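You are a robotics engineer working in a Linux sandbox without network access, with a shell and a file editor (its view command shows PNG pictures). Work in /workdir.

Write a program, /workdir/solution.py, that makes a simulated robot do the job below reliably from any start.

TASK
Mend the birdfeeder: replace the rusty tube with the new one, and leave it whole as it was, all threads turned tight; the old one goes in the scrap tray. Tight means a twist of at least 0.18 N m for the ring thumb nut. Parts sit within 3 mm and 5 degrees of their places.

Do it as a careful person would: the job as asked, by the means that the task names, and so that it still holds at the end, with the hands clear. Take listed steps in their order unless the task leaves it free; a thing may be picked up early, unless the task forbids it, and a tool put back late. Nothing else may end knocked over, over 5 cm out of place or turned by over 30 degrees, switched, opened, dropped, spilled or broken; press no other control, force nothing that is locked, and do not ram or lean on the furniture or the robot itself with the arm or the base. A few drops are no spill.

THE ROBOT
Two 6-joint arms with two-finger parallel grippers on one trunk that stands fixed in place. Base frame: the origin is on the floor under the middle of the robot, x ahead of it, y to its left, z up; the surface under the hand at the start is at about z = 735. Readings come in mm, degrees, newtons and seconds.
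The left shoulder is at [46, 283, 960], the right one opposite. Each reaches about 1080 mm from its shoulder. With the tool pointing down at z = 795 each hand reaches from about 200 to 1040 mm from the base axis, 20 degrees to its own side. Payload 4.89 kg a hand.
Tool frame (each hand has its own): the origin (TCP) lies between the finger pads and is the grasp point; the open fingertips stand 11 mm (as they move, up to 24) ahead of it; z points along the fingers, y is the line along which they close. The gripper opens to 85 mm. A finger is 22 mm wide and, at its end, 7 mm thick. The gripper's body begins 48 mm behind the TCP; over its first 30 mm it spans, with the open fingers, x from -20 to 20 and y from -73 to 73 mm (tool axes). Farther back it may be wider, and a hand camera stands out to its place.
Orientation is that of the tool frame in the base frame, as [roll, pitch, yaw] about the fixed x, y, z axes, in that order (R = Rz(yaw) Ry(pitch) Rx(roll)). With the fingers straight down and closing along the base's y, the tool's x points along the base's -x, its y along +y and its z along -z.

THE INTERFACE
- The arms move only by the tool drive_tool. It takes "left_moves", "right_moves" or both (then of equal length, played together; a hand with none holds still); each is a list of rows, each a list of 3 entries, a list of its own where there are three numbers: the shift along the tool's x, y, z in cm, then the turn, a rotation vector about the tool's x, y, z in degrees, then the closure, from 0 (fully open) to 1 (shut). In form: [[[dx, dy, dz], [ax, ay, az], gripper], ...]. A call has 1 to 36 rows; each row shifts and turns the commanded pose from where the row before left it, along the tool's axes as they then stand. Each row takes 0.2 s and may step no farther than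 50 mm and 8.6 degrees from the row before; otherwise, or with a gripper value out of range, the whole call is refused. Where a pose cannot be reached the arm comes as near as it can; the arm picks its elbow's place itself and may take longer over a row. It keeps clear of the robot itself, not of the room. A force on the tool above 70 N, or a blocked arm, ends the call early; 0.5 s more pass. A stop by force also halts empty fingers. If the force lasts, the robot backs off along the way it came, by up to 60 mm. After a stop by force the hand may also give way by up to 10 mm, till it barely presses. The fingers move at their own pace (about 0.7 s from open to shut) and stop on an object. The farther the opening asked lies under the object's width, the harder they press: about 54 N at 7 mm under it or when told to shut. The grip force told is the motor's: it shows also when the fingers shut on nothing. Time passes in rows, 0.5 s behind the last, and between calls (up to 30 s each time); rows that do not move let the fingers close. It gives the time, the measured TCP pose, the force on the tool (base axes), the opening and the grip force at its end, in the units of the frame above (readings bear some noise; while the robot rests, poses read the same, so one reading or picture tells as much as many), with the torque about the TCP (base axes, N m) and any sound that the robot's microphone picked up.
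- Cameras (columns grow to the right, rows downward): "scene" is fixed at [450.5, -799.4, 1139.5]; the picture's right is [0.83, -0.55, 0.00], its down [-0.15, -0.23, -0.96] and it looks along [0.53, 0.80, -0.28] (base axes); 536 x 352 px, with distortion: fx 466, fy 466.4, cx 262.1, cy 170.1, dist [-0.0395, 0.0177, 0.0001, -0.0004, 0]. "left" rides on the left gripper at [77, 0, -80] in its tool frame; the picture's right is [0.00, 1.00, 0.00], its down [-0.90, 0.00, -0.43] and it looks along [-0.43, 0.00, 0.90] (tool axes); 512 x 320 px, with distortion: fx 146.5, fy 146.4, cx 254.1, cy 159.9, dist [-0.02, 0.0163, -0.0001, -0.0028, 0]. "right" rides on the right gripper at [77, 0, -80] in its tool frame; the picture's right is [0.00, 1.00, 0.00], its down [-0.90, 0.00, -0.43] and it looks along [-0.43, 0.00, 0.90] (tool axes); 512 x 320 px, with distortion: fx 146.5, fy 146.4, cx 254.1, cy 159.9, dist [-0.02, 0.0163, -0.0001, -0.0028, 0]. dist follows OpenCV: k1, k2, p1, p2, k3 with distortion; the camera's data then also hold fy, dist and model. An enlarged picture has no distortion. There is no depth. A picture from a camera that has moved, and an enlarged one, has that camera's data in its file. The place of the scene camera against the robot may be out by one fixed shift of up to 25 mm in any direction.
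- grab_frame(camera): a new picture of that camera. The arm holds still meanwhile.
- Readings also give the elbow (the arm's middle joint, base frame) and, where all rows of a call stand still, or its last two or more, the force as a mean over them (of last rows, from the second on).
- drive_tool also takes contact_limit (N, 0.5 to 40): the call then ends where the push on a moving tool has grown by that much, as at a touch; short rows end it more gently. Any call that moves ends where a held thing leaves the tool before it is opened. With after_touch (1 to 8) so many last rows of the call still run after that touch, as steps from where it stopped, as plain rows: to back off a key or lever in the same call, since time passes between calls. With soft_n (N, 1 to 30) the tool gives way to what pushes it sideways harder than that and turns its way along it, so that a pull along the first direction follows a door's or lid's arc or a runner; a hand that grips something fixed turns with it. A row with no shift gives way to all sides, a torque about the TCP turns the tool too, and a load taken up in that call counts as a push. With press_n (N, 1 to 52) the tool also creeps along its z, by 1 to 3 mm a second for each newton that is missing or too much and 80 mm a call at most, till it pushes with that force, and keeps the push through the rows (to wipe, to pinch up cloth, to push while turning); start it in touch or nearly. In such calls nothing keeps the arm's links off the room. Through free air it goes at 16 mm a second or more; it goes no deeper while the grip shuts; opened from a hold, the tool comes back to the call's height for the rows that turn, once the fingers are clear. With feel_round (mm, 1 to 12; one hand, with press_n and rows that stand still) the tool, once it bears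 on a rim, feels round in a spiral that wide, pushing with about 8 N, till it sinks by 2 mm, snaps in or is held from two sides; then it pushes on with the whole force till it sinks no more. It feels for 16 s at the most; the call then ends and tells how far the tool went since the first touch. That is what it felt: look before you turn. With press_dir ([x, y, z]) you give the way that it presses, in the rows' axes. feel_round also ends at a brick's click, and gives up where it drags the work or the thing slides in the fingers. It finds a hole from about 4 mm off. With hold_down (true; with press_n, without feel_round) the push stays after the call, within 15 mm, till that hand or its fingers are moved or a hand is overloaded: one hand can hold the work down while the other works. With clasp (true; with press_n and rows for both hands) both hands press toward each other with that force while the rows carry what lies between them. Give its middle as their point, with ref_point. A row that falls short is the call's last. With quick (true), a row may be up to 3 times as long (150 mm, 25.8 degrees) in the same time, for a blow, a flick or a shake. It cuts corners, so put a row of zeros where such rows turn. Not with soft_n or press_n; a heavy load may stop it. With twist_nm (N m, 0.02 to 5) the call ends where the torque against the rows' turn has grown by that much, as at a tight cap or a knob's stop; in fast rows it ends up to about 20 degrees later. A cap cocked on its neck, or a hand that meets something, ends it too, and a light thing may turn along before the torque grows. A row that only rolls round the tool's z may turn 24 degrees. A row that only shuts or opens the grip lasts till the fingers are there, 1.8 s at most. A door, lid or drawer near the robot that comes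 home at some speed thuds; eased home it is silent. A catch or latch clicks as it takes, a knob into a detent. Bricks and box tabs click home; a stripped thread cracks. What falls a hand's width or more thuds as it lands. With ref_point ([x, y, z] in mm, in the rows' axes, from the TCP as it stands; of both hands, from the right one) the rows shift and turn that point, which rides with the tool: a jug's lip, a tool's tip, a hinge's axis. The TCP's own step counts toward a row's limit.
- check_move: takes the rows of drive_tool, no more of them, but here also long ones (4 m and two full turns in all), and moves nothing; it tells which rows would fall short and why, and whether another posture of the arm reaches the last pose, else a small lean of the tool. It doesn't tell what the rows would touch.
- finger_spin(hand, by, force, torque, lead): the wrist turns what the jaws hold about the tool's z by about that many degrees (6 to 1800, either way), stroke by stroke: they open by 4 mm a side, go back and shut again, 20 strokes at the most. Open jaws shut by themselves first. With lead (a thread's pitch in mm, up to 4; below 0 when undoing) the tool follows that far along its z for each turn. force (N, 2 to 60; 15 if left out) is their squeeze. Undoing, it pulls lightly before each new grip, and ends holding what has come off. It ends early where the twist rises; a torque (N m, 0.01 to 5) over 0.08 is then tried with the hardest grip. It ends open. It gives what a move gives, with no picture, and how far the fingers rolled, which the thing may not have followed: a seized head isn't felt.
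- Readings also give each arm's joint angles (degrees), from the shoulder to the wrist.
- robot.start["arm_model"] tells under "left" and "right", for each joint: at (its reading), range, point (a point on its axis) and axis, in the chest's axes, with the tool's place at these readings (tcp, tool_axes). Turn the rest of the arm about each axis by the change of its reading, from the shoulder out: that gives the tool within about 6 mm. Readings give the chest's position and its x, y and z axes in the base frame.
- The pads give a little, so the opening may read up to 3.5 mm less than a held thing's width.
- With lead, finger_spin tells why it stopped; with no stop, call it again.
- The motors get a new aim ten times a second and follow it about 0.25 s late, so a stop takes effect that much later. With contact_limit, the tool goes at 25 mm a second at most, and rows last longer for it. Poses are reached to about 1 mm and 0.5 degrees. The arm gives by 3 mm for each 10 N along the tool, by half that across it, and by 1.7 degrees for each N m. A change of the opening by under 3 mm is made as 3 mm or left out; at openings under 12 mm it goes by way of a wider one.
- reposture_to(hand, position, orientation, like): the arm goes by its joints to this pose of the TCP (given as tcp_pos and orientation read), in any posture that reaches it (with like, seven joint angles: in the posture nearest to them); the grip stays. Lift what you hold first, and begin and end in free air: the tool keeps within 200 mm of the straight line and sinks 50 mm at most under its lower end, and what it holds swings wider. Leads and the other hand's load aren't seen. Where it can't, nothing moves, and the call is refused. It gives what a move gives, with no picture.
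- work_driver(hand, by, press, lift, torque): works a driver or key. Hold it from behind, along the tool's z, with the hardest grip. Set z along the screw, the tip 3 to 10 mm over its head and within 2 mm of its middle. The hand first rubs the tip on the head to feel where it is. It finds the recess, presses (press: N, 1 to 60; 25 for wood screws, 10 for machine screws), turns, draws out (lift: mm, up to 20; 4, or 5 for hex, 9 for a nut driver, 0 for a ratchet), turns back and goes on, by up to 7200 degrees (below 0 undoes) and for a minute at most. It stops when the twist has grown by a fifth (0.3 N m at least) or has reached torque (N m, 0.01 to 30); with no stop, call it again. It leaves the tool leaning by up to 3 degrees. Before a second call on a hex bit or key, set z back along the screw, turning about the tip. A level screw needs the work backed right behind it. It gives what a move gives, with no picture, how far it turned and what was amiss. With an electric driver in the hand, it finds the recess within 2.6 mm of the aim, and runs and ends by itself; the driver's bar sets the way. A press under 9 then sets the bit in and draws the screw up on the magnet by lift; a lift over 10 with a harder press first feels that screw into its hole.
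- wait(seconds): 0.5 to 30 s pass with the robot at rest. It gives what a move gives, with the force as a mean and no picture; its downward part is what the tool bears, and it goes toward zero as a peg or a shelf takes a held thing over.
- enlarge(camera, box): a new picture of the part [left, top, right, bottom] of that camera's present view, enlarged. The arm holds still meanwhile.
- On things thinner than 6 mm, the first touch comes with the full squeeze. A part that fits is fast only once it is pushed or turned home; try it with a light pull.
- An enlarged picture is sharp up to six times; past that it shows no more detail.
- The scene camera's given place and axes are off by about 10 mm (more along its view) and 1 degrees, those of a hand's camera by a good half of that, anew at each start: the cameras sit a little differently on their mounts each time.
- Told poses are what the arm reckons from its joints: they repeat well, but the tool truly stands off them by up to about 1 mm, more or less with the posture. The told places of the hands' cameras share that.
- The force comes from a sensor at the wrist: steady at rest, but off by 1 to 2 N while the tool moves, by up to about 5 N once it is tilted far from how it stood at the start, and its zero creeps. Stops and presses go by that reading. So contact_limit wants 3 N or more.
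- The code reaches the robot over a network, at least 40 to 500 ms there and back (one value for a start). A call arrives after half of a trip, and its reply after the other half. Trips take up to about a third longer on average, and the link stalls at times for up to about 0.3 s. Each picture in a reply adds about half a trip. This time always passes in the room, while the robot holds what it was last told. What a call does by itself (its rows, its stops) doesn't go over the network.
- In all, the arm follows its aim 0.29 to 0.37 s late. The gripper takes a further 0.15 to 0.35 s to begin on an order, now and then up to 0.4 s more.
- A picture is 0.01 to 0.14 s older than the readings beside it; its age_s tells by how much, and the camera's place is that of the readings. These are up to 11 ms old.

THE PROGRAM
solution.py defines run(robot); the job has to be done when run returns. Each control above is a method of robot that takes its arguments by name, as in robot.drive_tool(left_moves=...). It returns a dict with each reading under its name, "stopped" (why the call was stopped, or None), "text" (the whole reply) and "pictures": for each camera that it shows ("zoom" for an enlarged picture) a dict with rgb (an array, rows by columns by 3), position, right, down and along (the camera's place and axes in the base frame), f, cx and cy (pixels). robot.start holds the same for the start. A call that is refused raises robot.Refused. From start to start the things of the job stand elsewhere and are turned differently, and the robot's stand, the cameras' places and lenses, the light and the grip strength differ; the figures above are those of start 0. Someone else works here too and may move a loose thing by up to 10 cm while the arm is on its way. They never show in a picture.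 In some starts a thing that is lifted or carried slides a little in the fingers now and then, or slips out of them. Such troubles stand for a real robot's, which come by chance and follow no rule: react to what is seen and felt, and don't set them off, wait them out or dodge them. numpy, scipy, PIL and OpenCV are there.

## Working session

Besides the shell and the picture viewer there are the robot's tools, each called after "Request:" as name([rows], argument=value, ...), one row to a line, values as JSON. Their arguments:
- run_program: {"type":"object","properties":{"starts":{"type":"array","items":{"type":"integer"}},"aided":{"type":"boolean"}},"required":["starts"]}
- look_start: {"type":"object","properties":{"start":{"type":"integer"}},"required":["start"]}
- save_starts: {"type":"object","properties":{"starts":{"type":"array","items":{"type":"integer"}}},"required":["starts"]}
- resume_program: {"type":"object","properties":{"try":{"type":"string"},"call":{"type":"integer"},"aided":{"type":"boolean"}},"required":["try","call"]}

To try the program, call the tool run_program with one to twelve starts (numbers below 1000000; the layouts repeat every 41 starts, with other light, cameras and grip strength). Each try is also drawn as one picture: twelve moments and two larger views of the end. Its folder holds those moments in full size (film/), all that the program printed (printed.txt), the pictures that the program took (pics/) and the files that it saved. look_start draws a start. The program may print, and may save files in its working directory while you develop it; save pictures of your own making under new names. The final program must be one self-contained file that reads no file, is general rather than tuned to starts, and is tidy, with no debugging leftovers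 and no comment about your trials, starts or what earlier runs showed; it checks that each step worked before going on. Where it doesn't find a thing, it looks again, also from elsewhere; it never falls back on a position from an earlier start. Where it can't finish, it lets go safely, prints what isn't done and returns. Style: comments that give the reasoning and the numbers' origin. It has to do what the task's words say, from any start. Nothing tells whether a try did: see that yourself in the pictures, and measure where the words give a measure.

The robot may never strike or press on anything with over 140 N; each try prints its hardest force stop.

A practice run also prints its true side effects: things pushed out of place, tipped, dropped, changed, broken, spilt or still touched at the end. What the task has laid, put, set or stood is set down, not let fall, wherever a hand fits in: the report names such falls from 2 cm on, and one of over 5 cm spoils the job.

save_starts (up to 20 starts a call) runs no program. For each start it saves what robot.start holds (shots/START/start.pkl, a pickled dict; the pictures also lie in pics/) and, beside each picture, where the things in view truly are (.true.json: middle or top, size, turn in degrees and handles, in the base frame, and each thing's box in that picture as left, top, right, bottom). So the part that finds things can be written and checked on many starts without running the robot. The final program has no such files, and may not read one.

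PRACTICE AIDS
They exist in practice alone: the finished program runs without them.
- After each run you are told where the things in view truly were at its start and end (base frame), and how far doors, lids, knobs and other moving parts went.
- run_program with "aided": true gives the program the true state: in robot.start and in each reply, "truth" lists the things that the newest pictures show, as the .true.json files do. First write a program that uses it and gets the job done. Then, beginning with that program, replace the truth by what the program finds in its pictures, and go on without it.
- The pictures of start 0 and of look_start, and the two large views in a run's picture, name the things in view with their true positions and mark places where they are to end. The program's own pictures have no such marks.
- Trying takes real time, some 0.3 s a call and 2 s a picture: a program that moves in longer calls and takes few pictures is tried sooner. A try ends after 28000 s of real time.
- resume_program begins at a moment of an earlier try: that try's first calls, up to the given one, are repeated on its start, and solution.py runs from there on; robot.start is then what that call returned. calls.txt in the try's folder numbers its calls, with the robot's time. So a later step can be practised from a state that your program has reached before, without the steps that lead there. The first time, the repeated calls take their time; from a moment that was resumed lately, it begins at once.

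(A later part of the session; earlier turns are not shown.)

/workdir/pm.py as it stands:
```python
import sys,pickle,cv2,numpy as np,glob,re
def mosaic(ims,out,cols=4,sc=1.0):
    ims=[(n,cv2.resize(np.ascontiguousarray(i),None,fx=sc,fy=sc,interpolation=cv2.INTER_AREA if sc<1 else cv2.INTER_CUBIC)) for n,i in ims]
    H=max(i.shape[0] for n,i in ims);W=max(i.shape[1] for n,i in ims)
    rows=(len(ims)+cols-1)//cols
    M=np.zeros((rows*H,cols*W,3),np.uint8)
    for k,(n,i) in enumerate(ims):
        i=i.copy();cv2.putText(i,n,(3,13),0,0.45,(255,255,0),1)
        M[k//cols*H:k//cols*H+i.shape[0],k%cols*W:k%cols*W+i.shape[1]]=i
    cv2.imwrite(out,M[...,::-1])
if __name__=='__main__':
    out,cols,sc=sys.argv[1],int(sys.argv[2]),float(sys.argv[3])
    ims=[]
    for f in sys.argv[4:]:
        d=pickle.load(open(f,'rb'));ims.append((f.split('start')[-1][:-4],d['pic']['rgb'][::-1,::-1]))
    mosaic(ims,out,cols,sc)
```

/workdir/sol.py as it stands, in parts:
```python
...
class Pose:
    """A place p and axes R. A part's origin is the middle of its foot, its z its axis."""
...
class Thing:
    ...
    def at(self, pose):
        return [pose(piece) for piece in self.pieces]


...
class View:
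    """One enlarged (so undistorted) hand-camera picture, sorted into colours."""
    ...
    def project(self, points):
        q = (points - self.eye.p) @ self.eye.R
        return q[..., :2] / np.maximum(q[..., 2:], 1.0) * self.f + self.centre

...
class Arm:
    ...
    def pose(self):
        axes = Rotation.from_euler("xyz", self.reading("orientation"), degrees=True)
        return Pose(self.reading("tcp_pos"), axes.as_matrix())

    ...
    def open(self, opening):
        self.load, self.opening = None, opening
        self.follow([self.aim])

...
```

View /workdir/v/a.png

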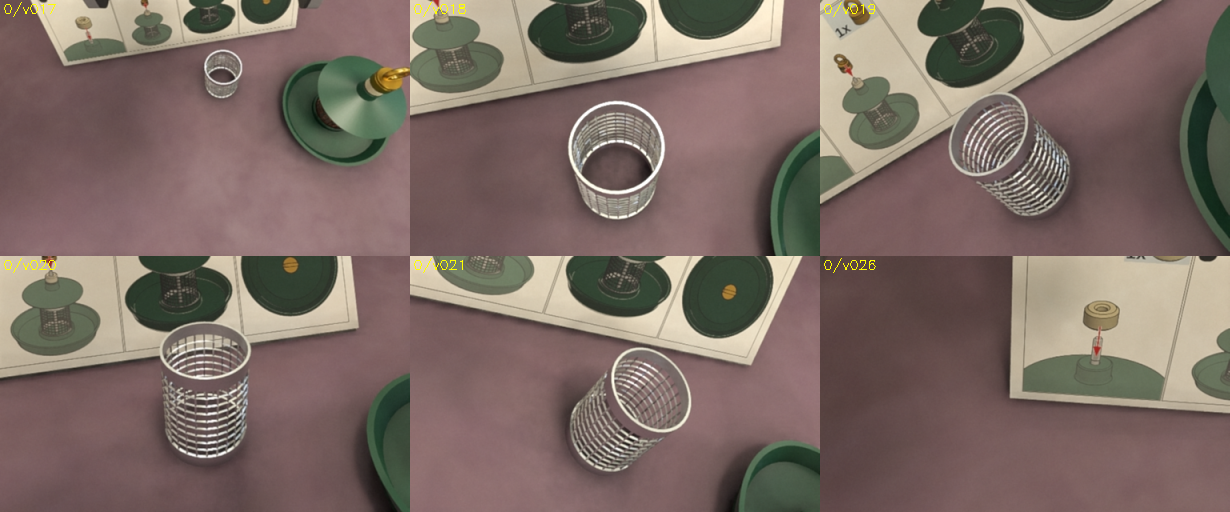

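```bash
cd /workdir; cat > rl.py <<'E'
import pickle,glob,sys,numpy as np,cv2
from sol import *
from pm import mosaic
np.set_printoptions(precision=1,suppress=True,linewidth=170)
def lv(run,n,mount=None):
    d=pickle.load(open(f'runs/{run}/v{n:03d}.pkl','rb'))
    return View(d['pic'],d['tint'],d['mount'] if mount is None else mount,Pose(d['p'],d['R']),d['w']),d
def draw(v,th,pose,size=None):
    im=v.rgb.astype(np.uint8).copy()
    for P in th.at(pose): cv2.polylines(im,[cv2.convexHull((v.project(P)*16).astype(np.int32))],True,(0,255,255),1,cv2.LINE_AA,4)
    if size: im=cv2.getRectSubPix(im,(size,size),tuple(v.project(pose(th.middle))))
    return im[::-1,::-1]
E
cat > t.py <<'E'
from rl import *
import json
ims=[]
for s in (0,3,7,12,20,33):
    st=pickle.load(open(f'shots/{s}/start.pkl','rb'))
    tr=json.load(open(glob.glob(f'shots/{s}/pics/*scene.true.json')[0]))
    tr=tr if isinstance(tr,list) else tr['things']
    F=[t for t in tr if 'roof' in t['name']][0]['centre']
    p=st['pictures']['left']
    xs,ys=np.meshgrid(np.arange(800,-800,-4.),np.arange(1000,-700,-4.),indexing='ij')
    P=np.stack([xs+F[0],ys+F[1],0*xs+735],-1)
    q=(P-p['position'])@np.stack([p['right'],p['down'],p['along']],1)
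    uv,_=cv2.projectPoints(np.where(q[...,2:]>50,q,[1e4,1e4,1]).reshape(-1,3),np.zeros(3),np.zeros(3),np.array([[p['f'],0,p['cx']],[0,p['fy'],p['cy']],[0,0,1]]),np.array(p['dist'],float))
    uv=uv.reshape(*xs.shape,2).astype(np.float32)
    im=cv2.remap(p['rgb'],uv[...,0],uv[...,1],1)
    for k in range(0,425,50): im[:,k]=(0,255,255) if k==250 else im[:,k]//2+60
    for k in range(0,400,50): im[k]=(0,255,255) if k==200 else im[k]//2+60
    ims.append((f'{s} {F[:2]}',im))
mosaic(ims,'v/a.png',3,1)
E
python t.py; grep -v "hover\|retire" runs/013_start2/log.txt | cut -c1-175 | sed -n 1,150p
```

```text
         FIT v2+0 survey<prepare feeder [845.1  95.9 735. ] tilt 0.0 yaw 0 match 0.91 err [-4.9 -4.1] true tilt 0 yaw -90.0
         FIT v2+0 survey<prepare scrap tray [ 873.2 -208.7  735. ] tilt 0.0 yaw 1 match 0.77 
         FIT v4+0 survey<prepare feeder [844.4 108.7 735. ] tilt 0.0 yaw 0 match 0.82 err [-5.6  8.7] true tilt 0 yaw -90.0
         FIT v4+0 survey<prepare scrap tray [ 870.3 -186.6  735. ] tilt 0.0 yaw -0 match 0.71 err [-4.7  3.4] true tilt 0 yaw -90.0
         FIT v18+3 examine<find<prepare new tube [991.2 240.  735. ] tilt 0.0 yaw 0 match 0.07 err [131.2 -30.    0. ] true tilt 0 yaw -18.0
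         FIT v18+3 examine<find<prepare new tube [987.5 247.7 758.9] tilt 84.8 yaw 60 match 0.06 err [158.7 -39.9  -8.9] true tilt 0 yaw -18.0
         FIT v22+3 examine<find<prepare new tube [889.  270.6 735. ] tilt 0.0 yaw 0 match 0.18 err [29.   0.6  0. ] true tilt 0 yaw -18.0
         FIT v22+3 examine<find<prepare new tube [859.8 270.8 734.4] tilt 0.3 yaw 0 match 0.98 err [ 0.   0.8 -0.6] true tilt 0 yaw -18.0
 114.8 l travel<take                  n8 [849.1 100.2 946.7] [-179.9    0.1  179.9] F [ 0.1 -0.4  0.1] Mz -0.03 w 40.0 0.1 j 12.9 
         FIT v26+0 see_dish<take dish [849.5 100.8 735. ] tilt 0.0 yaw 0 match 0.67 err [-0.5  0.8] true tilt 0 yaw -90.0
         FIT v27+0 see<take ring thumb nut [849.5 100.6 873. ] tilt 0.0 yaw 7 match 0.47 err [-0.5  0.6  0.1] true tilt 0 yaw -90.0
 117.2 l move<take                    n2 [849.7 100.1 945.4] [-179.9    0.2 -172.5] F [-0.3  0.   0.3] Mz -0.01 w 40.0 0.0 j 20.5 
         FIT v28+0 see_dish<take dish [849.6 100.8 735. ] tilt 0.0 yaw 0 match 0.66 err [-0.4  0.8] true tilt 0 yaw -90.0
         FIT v29+0 see<take ring thumb nut [849.6 100.5 873. ] tilt 0.0 yaw 11 match 0.43 err [-0.4  0.5  0.1] true tilt 0 yaw -90.0
 119.3 l move<settle<take             n1 [849.7 100.  945.6] [ 179.7    0.  -168.8] F [ 0.2 -0.2  0.3] Mz 0.0 w 40.0 0.0 j 24.3 
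 121.5 l probe<take                   n6 [849.7 100.1 916.6] [ 179.8    0.1 -168.8] F [ 0.  -0.2  0. ] Mz -0.01 w 40.0 0.1 j 24.2 
 123.0 l close<take                   n1 [849.6 100.2 916.9] [ 179.8    0.1 -168.8] F [-0.3  0.1  0.4] Mz 0.01 w 26.5 52.9 j 24.3 
 124.6 l open<take                    n1 [849.6 100.2 915.8] [ 179.8    0.1 -168.8] F [-0.2 -0.5  0. ] Mz 0.0 w 40.0 0.0 j 24.3 
         FIT v30+3 examine<find<lost ring thumb nut [849.9 100.5 873. ] tilt 0.0 yaw 90 match 0.95 err [-0.1  0.5  0.1] true tilt 0 yaw -90.0
 138.1 l travel<take                  n13 [849.8 100.  946.3] [179.8   0.1  90. ] F [-0.1  0.2 -0.3] Mz -0.01 w 40.0 0.2 j -77.0 
         FIT v34+0 see_dish<take dish [849.8 100.8 735. ] tilt 0.0 yaw 0 match 0.66 err [-0.2  0.8] true tilt 0 yaw -90.0
         FIT v35+0 see<take ring thumb nut [849.6 100.9 873. ] tilt 0.0 yaw 91 match 0.98 err [-0.4  0.9  0.1] true tilt 0 yaw -90.0
 140.3 l move<take                    n1 [849.4 100.9 945.4] [180.   -0.3  90.5] F [ 0.1 -0.5 -0.1] Mz 0.0 w 40.0 0.0 j -76.4 
         FIT v36+0 see_dish<take dish [849.6 100.4 735. ] tilt 0.0 yaw 0 match 0.67 err [-0.4  0.4] true tilt 0 yaw -90.0
         FIT v37+0 see<take ring thumb nut [849.6 100.4 873. ] tilt 0.0 yaw 90 match 0.97 err [-0.4  0.4  0.1] true tilt 0 yaw -90.0
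 142.5 l move<settle<take             n1 [849.4 100.8 945.3] [180.   -0.3  90.5] F [ 0.3 -0.3  0.1] Mz 0.0 w 40.0 0.0 j -76.4 
 144.6 l probe<take                   n6 [849.6 100.2 916. ] [179.8   0.2  90. ] F [0.  0.1 0.2] Mz -0.01 w 40.0 0.1 j -77.0 
 146.4 l close<take                   n1 [849.9 100.3 916.2] [-179.8    0.4   90. ] F [ 1.4 -0.3  0.3] Mz 0.0 w 5.9 51.8 j -77.1 
 148.0 l twist<unscrew<take           n3 [850.  100.3 916.2] [-179.9    0.4  101.8] F [0.  0.  0.2] Mz -0.2 w 5.9 52.3 j -65.4 
 150.9 l twist<unscrew<take           n10 [849.7 100.7 917.3] [179.9   0.2 -33.2] F [ 1.9 -1.4  0.2] Mz -0.03 w 5.9 51.4 j 159.8 
 152.6 l probe<threaded<unscrew       n5 [849.8 100.7 917.3] [179.9   0.3 -33.2] F [ 0.1 -0.3 -0.8] Mz -0.02 w 5.9 51.9 j 159.8 row 4 (left hand): the force on the tool change
 153.8 l threaded<unscrew<take        n1 [849.7 100.7 917.3] [179.9   0.2 -32.7] F [ 1.  -0.7  0.2] Mz -0.03 w 5.9 51.9 j 160.2 
 155.6 l open<regrip<unscrew          n1 [849.5 100.5 917.5] [179.8  -0.4 -32.8] F [ 0.  -0.4 -0.2] Mz -0.02 w 40.0 0.1 j 160.1 
 158.2 l regrip<unscrew<take          n8 [849.6 100.2 917.7] [-179.8    0.1  147.2] F [-0.2  0.1 -0.3] Mz -0.02 w 40.0 0.0 j -19.9 
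         FIT v38+0 see_dish<regrip<unscrew dish [849.3 100.6 735. ] tilt 0.0 yaw 0 match 0.63 err [-0.7  0.6] true tilt 0 yaw -90.0
         FIT v38+0 regrip<unscrew<take ring thumb nut [849.3 100.6 874.5] tilt 0.0 yaw 147 match 0.97 err [-0.7  0.6  0.6] true tilt 0 yaw 147.0
 159.9 l move<settle<regrip           n1 [849.6 100.2 917.7] [-179.8    0.1  147.3] F [ 0.3  0.  -0.2] Mz 0.0 w 40.0 0.0 j -19.8 
 161.8 l close<regrip<unscrew         n1 [849.9 100.6 917.6] [-179.9    0.1  147.3] F [ 1.4  1.7 -0.3] Mz 0.0 w 5.9 51.6 j -19.8 
 164.4 l twist<unscrew<take           n8 [850.1 100.3 918.6] [-179.9    0.   -32.7] F [ 2.6 -0.4  0.4] Mz -0.04 w 5.9 51.3 j 160.4 
 166.0 l probe<threaded<unscrew       n5 [850.1 100.3 918.6] [-179.9    0.   -32.6] F [ 2.9 -0.8 -0.3] Mz 0.01 w 5.9 52.1 j 160.4 row 4 (left hand): the force on the tool chan
 167.2 l threaded<unscrew<take        n1 [850.  100.3 918.7] [-180.     0.   -32.9] F [4.9 0.  0.2] Mz 0.02 w 5.9 51.8 j 160.1 
 169.4 l open<regrip<unscrew          n1 [850.1 100.3 918.7] [-180.     0.   -32.9] F [ 0.1  0.  -0.1] Mz -0.01 w 40.0 0.0 j 160.1 
 171.9 l regrip<unscrew<take          n8 [849.  100.4 919.1] [-179.6    0.3  146.5] F [-0.1  0.  -0.2] Mz -0.02 w 40.0 0.1 j -20.6 
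         FIT v39+0 see_dish<regrip<unscrew dish [849.5 100.5 735. ] tilt 0.0 yaw 0 match 0.64 err [-0.5  0.5] true tilt 0 yaw -90.0
         FIT v39+0 regrip<unscrew<take ring thumb nut [849.5 100.5 875.5] tilt 0.0 yaw 147 match 0.94 err [-0.5  0.5  0.6] true tilt 0 yaw -33.0
 173.6 l move<settle<regrip           n1 [849.  100.4 919. ] [-179.6    0.2  146.6] F [-0.1 -0.3 -0.5] Mz -0.01 w 40.0 0.0 j -20.6 
 174.8 l move<settle<regrip           n1 [848.9 100.1 918.2] [179.8   0.  147.1] F [-0.4  0.  -0.3] Mz -0.01 w 40.0 0.0 j -19.9 
 176.8 l close<regrip<unscrew         n1 [849.7 100.5 917.9] [179.8   0.  147.5] F [-0.9 -1.  -0.1] Mz -0.03 w 5.9 52.0 j -19.4 
 179.3 l twist<unscrew<take           n8 [850.  100.1 918.9] [180.    0.  -32.6] F [ 2.5 -2.8  0.3] Mz -0.04 w 5.9 52.3 j 160.4 
 181.1 l probe<threaded<unscrew       n5 [850.  100.1 918.9] [-180.     0.1  -32.3] F [ 0.5 -1.   0. ] Mz 0.01 w 5.9 51.8 j 160.7 row 5 (left hand): the force on the tool chan
 182.2 l threaded<unscrew<take        n1 [849.7 100.1 919. ] [-179.8   -0.1  -33.4] F [ 4.8 -2.4 -0.9] Mz 0.01 w 5.9 51.6 j 159.7 
 184.8 l open<regrip<unscrew          n1 [849.8 100.  918.9] [-179.7    0.   -33.4] F [ 0.  -0.1 -0.2] Mz -0.02 w 40.0 0.1 j 159.7 
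 187.6 l regrip<unscrew<take          n8 [848.5 100.5 920. ] [179.5   0.1 146.4] F [ 0.4  0.1 -0.3] Mz -0.02 w 40.0 0.1 j -20.5 
         FIT v40+0 see_dish<regrip<unscrew dish [849.4 100.9 735. ] tilt 0.0 yaw 0 match 0.63 err [-0.6  0.9] true tilt 0 yaw -90.0
         FIT v40+0 regrip<unscrew<take ring thumb nut [849.4 100.9 876.5] tilt 0.0 yaw 147 match 0.97 err [-0.6  0.9  0.6] true tilt 0 yaw 147.0
 189.3 l move<settle<regrip           n1 [848.8 101.8 920. ] [179.5   0.1 146. ] F [ 0.1 -0.3  0. ] Mz -0.01 w 40.0 0.1 j -21.0 
 190.5 l move<settle<regrip           n1 [849.2 100.8 918.9] [-179.8    0.3  146.5] F [ 0.5 -0.3  0. ] Mz -0.02 w 40.0 0.0 j -20.7 
 192.5 l close<regrip<unscrew         n1 [849.3 100.9 919. ] [-179.9    0.3  146.5] F [0.4 0.3 0.1] Mz -0.01 w 5.9 51.5 j -20.7 
 195.1 l twist<unscrew<take           n8 [850.1 100.1 920.1] [179.9   0.  -32.8] F [ 5.9 -2.7 -0.1] Mz -0.05 w 5.9 51.5 j 160.2 
 196.6 l probe<threaded<unscrew       n5 [850.4 100.  920. ] [179.9   0.  -32.6] F [ 2.3 -1.1  0.2] Mz 0.01 w 5.9 51.4 j 160.4 row 3 (left hand): the force on the tool changed
 198.1 l threaded<unscrew<take        n1 [849.4 100.6 920.4] [179.9  -0.4 -33.3] F [ 5.2 -2.6 -2.7] Mz -0.01 w 5.9 51.9 j 159.6 
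 200.3 l open<regrip<unscrew          n1 [849.6 101.  920.1] [179.9  -0.2 -33.3] F [-0.1 -0.4  0.1] Mz -0.02 w 40.0 0.1 j 159.6 
 203.0 l regrip<unscrew<take          n8 [847.9 101.6 920.8] [-179.7    0.2  146.8] F [0.  0.2 0.1] Mz -0.01 w 40.0 0.1 j -20.4 
         FIT v41+0 see_dish<regrip<unscrew dish [849.3 100.5 735. ] tilt 0.0 yaw 0 match 0.64 err [-0.7  0.5] true tilt 0 yaw -90.0
         FIT v41+0 regrip<unscrew<take ring thumb nut [849.3 100.5 877.6] tilt 0.0 yaw 147 match 0.95 err [-0.7  0.5  0.7] true tilt 0 yaw -33.0
 204.7 l move<settle<regrip           n1 [848.  101.6 920.6] [-179.8    0.2  146.4] F [ 0.   0.1 -0.2] Mz -0.01 w 40.0 0.1 j -20.8 
 205.9 l move<settle<regrip           n1 [849.3  99.7 920.4] [-180.    -0.2  146.9] F [0.  0.2 0.1] Mz -0.02 w 40.0 0.1 j -20.1 
 207.8 l close<regrip<unscrew         n1 [849.7 100.3 920.3] [179.9  -0.2 146.9] F [ 1.7  2.3 -0.2] Mz -0.02 w 5.9 51.9 j -20.1 
 210.4 l twist<unscrew<take           n8 [849.7 100.5 921.5] [180.   -0.2 -33.2] F [ 2.9  0.5 -0.5] Mz -0.04 w 5.9 51.7 j 159.8 
 212.1 l probe<threaded<unscrew       n5 [849.8 100.5 921.5] [180.   -0.1 -33. ] F [ 0.4  0.1 -0.5] Mz -0.01 w 5.9 51.2 j 160.0 row 4 (left hand): the force on the tool change
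 213.2 l threaded<unscrew<take        n1 [849.8 100.4 921.5] [-179.9   -0.1  -33. ] F [ 2.2  1.3 -0.3] Mz -0.02 w 5.9 51.9 j 160.0 
 214.8 l open<regrip<unscrew          n1 [849.   99.6 921.5] [179.7   0.2 -33. ] F [ 0.  -0.4 -0.6] Mz -0.02 w 40.0 0.0 j 160.0 
 217.4 l regrip<unscrew<take          n8 [849.   99.4 921.5] [179.9  -0.4 146.8] F [-0.3  0.1 -0.2] Mz -0.03 w 40.0 0.0 j -20.1 
         FIT v42+0 see_dish<regrip<unscrew dish [849.2 100.8 735. ] tilt 0.0 yaw 0 match 0.65 err [-0.8  0.8] true tilt 0 yaw -90.0
         FIT v42+0 regrip<unscrew<take ring thumb nut [849.2 100.8 878.7] tilt 0.0 yaw 147 match 0.93 err [-0.8  0.8  0.8] true tilt 0 yaw 147.0
 219.1 l move<settle<regrip           n1 [849.   99.5 921.5] [179.9  -0.4 146.9] F [-0.2  0.  -0.5] Mz -0.03 w 40.0 0.1 j -20.0 
 220.6 l move<settle<regrip           n1 [848.9 100.6 922. ] [-179.8    0.1  146.9] F [-0.5 -0.1  0.1] Mz -0.02 w 40.0 0.2 j -20.2 
 222.5 l close<regrip<unscrew         n1 [849.1 100.7 921.9] [-179.8    0.   146.9] F [-0.5 -0.3 -0.1] Mz -0.03 w 5.9 52.1 j -20.2 
 225.1 l twist<unscrew<take           n8 [849.9 100.1 922.9] [-179.9   -0.1  -33.1] F [ 6.  -3.4  0. ] Mz -0.05 w 5.9 52.0 j 159.9 
 226.6 l probe<threaded<unscrew       n5 [850.1 100.1 922.8] [-179.8   -0.1  -32.7] F [ 5.  -2.4  0.8] Mz -0.05 w 5.9 51.8 j 160.4 row 3 (left hand): the force on the tool cha
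 227.8 l threaded<unscrew<take        n1 [849.7 100.4 922.9] [180.   -0.2 -32.8] F [ 6.4 -2.8 -0.5] Mz -0.02 w 5.9 51.9 j 160.2 
 230.4 l open<regrip<unscrew          n1 [850.3  99.9 922.7] [180.    0.  -32.4] F [-0.1 -0.2 -0.3] Mz -0.02 w 40.0 0.0 j 160.6 
 232.9 l regrip<unscrew<take          n8 [847.9 101.2 923.3] [-179.6   -0.1  146.6] F [-0.1 -0.1 -0.4] Mz -0.03 w 40.0 0.1 j -20.5 
         FIT v43+0 see_dish<regrip<unscrew dish [849.1 100.7 735. ] tilt 0.0 yaw 0 match 0.64 err [-0.9  0.7] true tilt 0 yaw -90.0
         FIT v43+0 regrip<unscrew<take ring thumb nut [849.1 100.7 879.5] tilt 0.0 yaw 147 match 0.95 err [-0.9  0.7  0.6] true tilt 0 yaw -32.0
 234.6 l move<settle<regrip           n1 [847.9 101.3 923.2] [-179.6   -0.1  146.7] F [-0.2 -0.3 -0.1] Mz -0.02 w 40.0 0.1 j -20.5 
 235.8 l move<settle<regrip           n1 [849.1 100.7 921.8] [179.9   0.1 147.2] F [-0.4  0.2  0. ] Mz -0.01 w 40.0 0.0 j -19.9 
 237.7 l close<regrip<unscrew         n1 [849.1 100.6 921.8] [-180.     0.1  147.2] F [-1.  -0.8  0.1] Mz -0.01 w 5.9 51.8 j -19.9 
 240.3 l twist<unscrew<take           n8 [850.  100.1 922.9] [180.    0.1 -32.7] F [ 2.6 -2.7  0.6] Mz -0.05 w 5.9 52.2 j 160.3 
 241.9 l probe<threaded<unscrew       n5 [850.  100.1 922.9] [-180.     0.1  -32.3] F [ 1.  -0.7 -0.3] Mz -0.01 w 5.9 51.4 j 160.7 row 4 (left hand): the force on the tool cha
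 243.1 l threaded<unscrew<take        n1 [849.3 100.4 923.2] [180.   -0.1 -33.5] F [ 5.5 -3.5 -0.6] Mz 0.0 w 5.9 51.7 j 159.5 
 245.1 l open<regrip<unscrew          n1 [849.3 100.8 922.9] [-180.     0.1  -33.5] F [ 0.1 -0.2 -0.4] Mz -0.03 w 40.0 0.0 j 159.4 
 247.7 l regrip<unscrew<take          n8 [848.  101.2 923.3] [-179.9    0.1  146.4] F [0.  0.  0.1] Mz -0.02 w 40.0 0.0 j -20.7 
         FIT v44+0 see_dish<regrip<unscrew dish [848.9 100.7 735. ] tilt 0.0 yaw 0 match 0.64 err [-0.1  0.7] true tilt 0 yaw -90.0
         FIT v44+0 regrip<unscrew<take ring thumb nut [848.9 100.7 880.8] tilt 0.0 yaw 146 match 0.95 err [-0.1  0.7  0.9] true tilt 0 yaw 146.0
 249.3 l move<settle<regrip           n1 [848.2 101.2 924.2] [-179.9    0.1  146. ] F [ 0.3 -0.5  0. ] Mz -0.02 w 40.0 0.0 j -21.1 
 250.6 l move<settle<regrip           n1 [848.2 101.2 924.2] [-179.9    0.1  146. ] F [-0.1 -0.2  0. ] Mz -0.02 w 40.0 0.2 j -21.1 
 251.7 l move<settle<regrip           n1 [847.9 101.2 923.1] [-179.9    0.1  146. ] F [ 0.3 -0.2  0.1] Mz -0.02 w 40.0 0.1 j -21.1 
 253.5 l close<regrip<unscrew         n1 [848.  101.4 923.1] [179.9   0.1 146.2] F [ 0.1 -0.5  0.1] Mz -0.04 w 5.9 51.6 j -20.8 
 256.1 l twist<unscrew<take           n8 [850.   99.9 924.1] [-179.7   -0.5  -32.7] F [ 5.2 -4.1  0.2] Mz -0.02 w 5.9 52.3 j 160.3 
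 258.0 l probe<threaded<unscrew       n5 [848.  101.4 929. ] [-179.7    0.   -32.9] F [-0.1 -0.2 -1.1] Mz -0.02 w 5.9 51.5 j 160.1 
 259.2 l move<rise<take               n1 [848.1 101.3 935.8] [-179.7    0.   -32.9] F [-0.2 -0.2 -1.1] Mz -0.03 w 5.9 52.0 j 160.1 
 264.9 l travel<set_down<park         n23 [694.3  54.1 936.1] [179.8   0.1 160.1] F [ 0.5 -0.3 -0.5] Mz -0.03 w 5.9 51.6 j -0.5 
 266.4 l move<set_down<park           n3 [694.5  53.5 857.9] [179.8   0.1 160.1] F [ 0.1 -0.4 -0.4] Mz -0.02 w 5.9 51.6 j -0.4 
         FIT v45+0 see_load<set_down<park ring thumb nut [695.5  52.9 814.9] tilt 0.2 yaw 160 match 0.70 err [-0.5 -0.1  0. ] true tilt 0 yaw 160.0
         FIT v45+0 see_load<set_down<park ring thumb nut [694.7  53.3 817.2] tilt 2.7 yaw 160 match 0.82 err [-2.2  0.6  2.3] true tilt 0 yaw 160.0
 268.2 l move<set_down<park           n1 [693.2  55.2 857.3] [179.9   0.1 160.1] F [-0.3 -0.6 -0.4] Mz -0.01 w 5.9 52.1 j -0.4 
 273.4 l probe<set_down<park          n24 [693.   54.7 777.9] [179.9   0.1 160.1] F [-0.4 -0.3  0.8] Mz 0.0 w 5.9 52.2 j -0.4 row 22 (left hand): the force on the tool changed
 275.2 l open<set_down<park           n1 [693.   54.7 778. ] [179.9   0.1 160.1] F [-0.3 -0.1  0.3] Mz 0.0 w 40.0 0.0 j -0.4 
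 276.8 l move<withdraw<set_down       n3 [692.7  54.9 822.7] [179.9   0.1 160.1] F [ 0.   0.1 -0.6] Mz -0.01 w 40.0 0.1 j -0.4 
         FIT v46+0 see<set_down<park ring thumb nut [694.2  54.3 735. ] tilt 0.0 yaw 160 match 0.90 err [-0.8  0.3  0.1] true tilt 0 yaw 160.0
 278.9 l move<rise<travel             n3 [692.9  55.  914.9] [179.9   0.1 159.6] F [-0.2 -0.3 -0.2] Mz -0.03 w 44.0 0.0 j -0.9 
 280.9 l travel<take                  n5 [849.5 100.7 914.8] [180.   -0.4 164.7] F [-0.3 -0.4 -0.3] Mz -0.03 w 44.0 0.1 j -2.3 
         FIT v47+0 see_dish<take dish [848.8 100.6 735. ] tilt 0.0 yaw 0 match 0.63 err [-0.2  0.6] true tilt 0 yaw -90.0
 282.6 l move<take                    n1 [849.3 100.4 904.4] [180.   -0.3 164.7] F [-0.3  0.3  0. ] Mz 0.0 w 44.0 0.0 j -2.3 
         FIT v48+0 see_dish<take dish [848.8 100.7 735. ] tilt 0.0 yaw 0 match 0.64 err [-0.2  0.7] true tilt 0 yaw -90.0
 284.2 l move<settle<take             n1 [849.3 100.5 904.7] [-179.7    0.1  165.3] F [-0.1  0.  -0.1] Mz -0.01 w 44.0 0.2 j -1.9 
 286.0 l probe<take                   n4 [849.3 100.4 885.1] [179.7   0.  165.3] F [ 0.2  0.  -0.4] Mz 0.0 w 44.0 0.1 j -1.7 
 287.7 l close<take                   n1 [849.2 100.1 885.3] [179.8   0.  165.2] F [0.  0.1 0. ] Mz -0.01 w 21.9 52.8 j -1.7 
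 289.3 l move<rise<take               n3 [848.9 100.6 920.1] [179.8   0.  165.2] F [-0.1 -0.1 -0.2] Mz -0.02 w 21.9 53.0 j -1.7 
 291.4 l travel<set_down<park         n5 [706.6 150.2 919.8] [179.8   0.1 165.3] F [ 0.1 -0.1 -0.5] Mz -0.02 w 21.9 52.7 j -3.1 
 292.9 l move<set_down<park           n3 [706.  149.4 841.3] [179.8   0.1 165.2] F [ 0.3 -0.1  0. ] Mz -0.02 w 21.9 52.6 j -3.0 
         FIT v49+0 see_load<set_down<park spacer bead [705.5 149.5 815.3] tilt 0.2 yaw -0 match 1.00 err [-0.5  0.4  0.3] true tilt 0 yaw -90.0
         FIT v49+0 see_load<set_down<park spacer bead [705.7 149.4 815.2] tilt 0.9 yaw -0 match 1.00 err [-0.4  0.4  0.2] true tilt 0 yaw -90.0
 294.8 l move<set_down<park           n1 [706.9 150.3 840.5] [179.8   0.  165.2] F [-0.1  0.  -0.1] Mz -0.01 w 21.9 52.5 j -3.1 
 300.0 l probe<set_down<park          n24 [706.5 149.5 761.5] [179.8   0.1 165.2] F [ 0.3 -0.1  0.7] Mz 0.01 w 21.9 52.6 j -3.0 row 22 (left hand): the force on the tool chang
 301.7 l open<set_down<park           n1 [706.4 149.5 761.5] [179.8   0.  165.2] F [ 0.2 -0.3  0.2] Mz 0.01 w 43.5 0.0 j -3.0 
 303.5 l move<withdraw<set_down       n3 [706.5 149.7 806.4] [-179.8   -0.2  165.2] F [-0.5  0.  -0.4] Mz -0.01 w 43.5 0.0 j -3.2 
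         FIT v50+0 see<set_down<park spacer bead [706.4 149.5 735. ] tilt 0.0 yaw 0 match 1.00 err [-0.6  0.5  0. ] true tilt 0 yaw -90.0
 305.8 l move<rise<travel             n4 [706.4 149.7 914.7] [-179.8   -0.2  165.2] F [-0.2 -0.2 -0.6] Mz -0.03 w 46.7 0.1 j -3.2 
 307.7 l travel<take                  n5 [848.6 100.8 914.3] [-179.8   -0.3  165.2] F [ 0.1 -0.2  0. ] Mz -0.01 w 46.7 0.0 j -1.9 
         FIT v51+0 see_dish<take dish [849.  100.6 735. ] tilt 0.0 yaw 0 match 0.63 err [-0.   0.6] true tilt 0 yaw -90.0
 309.4 l move<take                    n1 [849.1 101.2 890.6] [179.8   0.2 164.7] F [ 0.  -0.4 -0.2] Mz -0.01 w 46.7 0.2 j -2.3 
         FIT v52+0 see_dish<take dish [848.7 100.7 735. ] tilt 0.0 yaw 0 match 0.65 err [-0.3  0.7] true tilt 0 yaw -90.0
 311.1 l move<settle<take             n1 [849.2 101.2 890.3] [179.8   0.2 164.7] F [-0.1 -0.2  0.3] Mz -0.02 w 46.7 0.0 j -2.3 
 312.8 l probe<take                   n4 [848.4 100.4 871.1] [-179.9   -0.1  165.1] F [-0.1  0.   0.2] Mz -0.01 w 46.7 0.1 j -1.9 
 315.2 l close<take                   n1 [848.4 100.4 871. ] [-179.9    0.   165.1] F [-0.2 -0.1  0.3] Mz 0.01 w 24.0 53.2 j -1.9 
 317.2 l move<rise<take               n5 [848.6 100.4 934.5] [-179.9   -0.1  165.1] F [ 0.1 -0.1 -1.6] Mz -0.02 w 24.0 52.6 j -1.9 
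 319.7 l travel<set_down<park         n7 [717.1 281.9 934.2] [-179.9    0.1  175. ] F [ 0.  -0.5 -1. ] Mz -0.02 w 24.0 52.8 j -4.7 
 321.2 l move<set_down<park           n3 [718.  281.7 856.2] [-179.9    0.1  174.9] F [ 0.1 -0.1 -1. ] Mz 0.0 w 24.0 52.9 j -4.7 
         FIT v53+0 see_load<set_down<park roof [718.6 281.6 815.6] tilt 0.1 yaw 10 match 1.00 err [-0.4  0.6  1.1] true tilt 0 yaw -80.0
         FIT v53+0 see_load<set_down<park roof [718.6 281.6 815.5] tilt 0.8 yaw 10 match 1.00 err [-0.2  0.6  1. ] true tilt 0 yaw -80.0
 323.0 l move<set_down<park           n1 [717.9 281.7 855.9] [-179.9    0.1  175.4] F [ 0.5  0.1 -1.1] Mz -0.01 w 24.0 53.1 j -4.2 
 328.1 l probe<set_down<park          n24 [717.1 282.1 776.3] [-179.9    0.1  175.4] F [0.  0.5 0.8] Mz 0.0 w 24.0 53.3 j -4.3 row 21 (left hand): the force on the tool change
 329.8 l open<set_down<park           n1 [717.  282.1 776.2] [-179.9    0.1  175.4] F [0.1 0.3 0.5] Mz -0.01 w 45.9 0.0 j -4.3 
 331.3 l move<withdraw<set_down       n3 [717.4 281.9 821. ] [-179.9    0.1  175.4] F [ 0.1 -0.6 -0.1] Mz -0.03 w 45.9 0.0 j -4.3 
         FIT v54+0 see<set_down<park roof [718.  282.1 735. ] tilt 0.0 yaw 10 match 1.00 err [-0.   0.1 -0.5] true tilt 0 yaw -80.0
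 333.5 l move<rise<travel             n3 [717.3 282.  907.8] [-179.9    0.1  175.4] F [-0.2 -0.2 -0.6] Mz -0.03 w 76.7 0.0 j -4.3 
 336.8 l travel<take                  n7 [848.6 100.2 907.3] [180.   -0.4 165.1] F [-0.2 -0.2 -0.4] Mz 0.0 w 76.7 0.0 j -1.9 
         FIT v55+0 see_dish<take dish [849.1 100.7 735. ] tilt 0.0 yaw 0 match 0.99 err [0.1 0.7] true tilt 0 yaw -90.0
```

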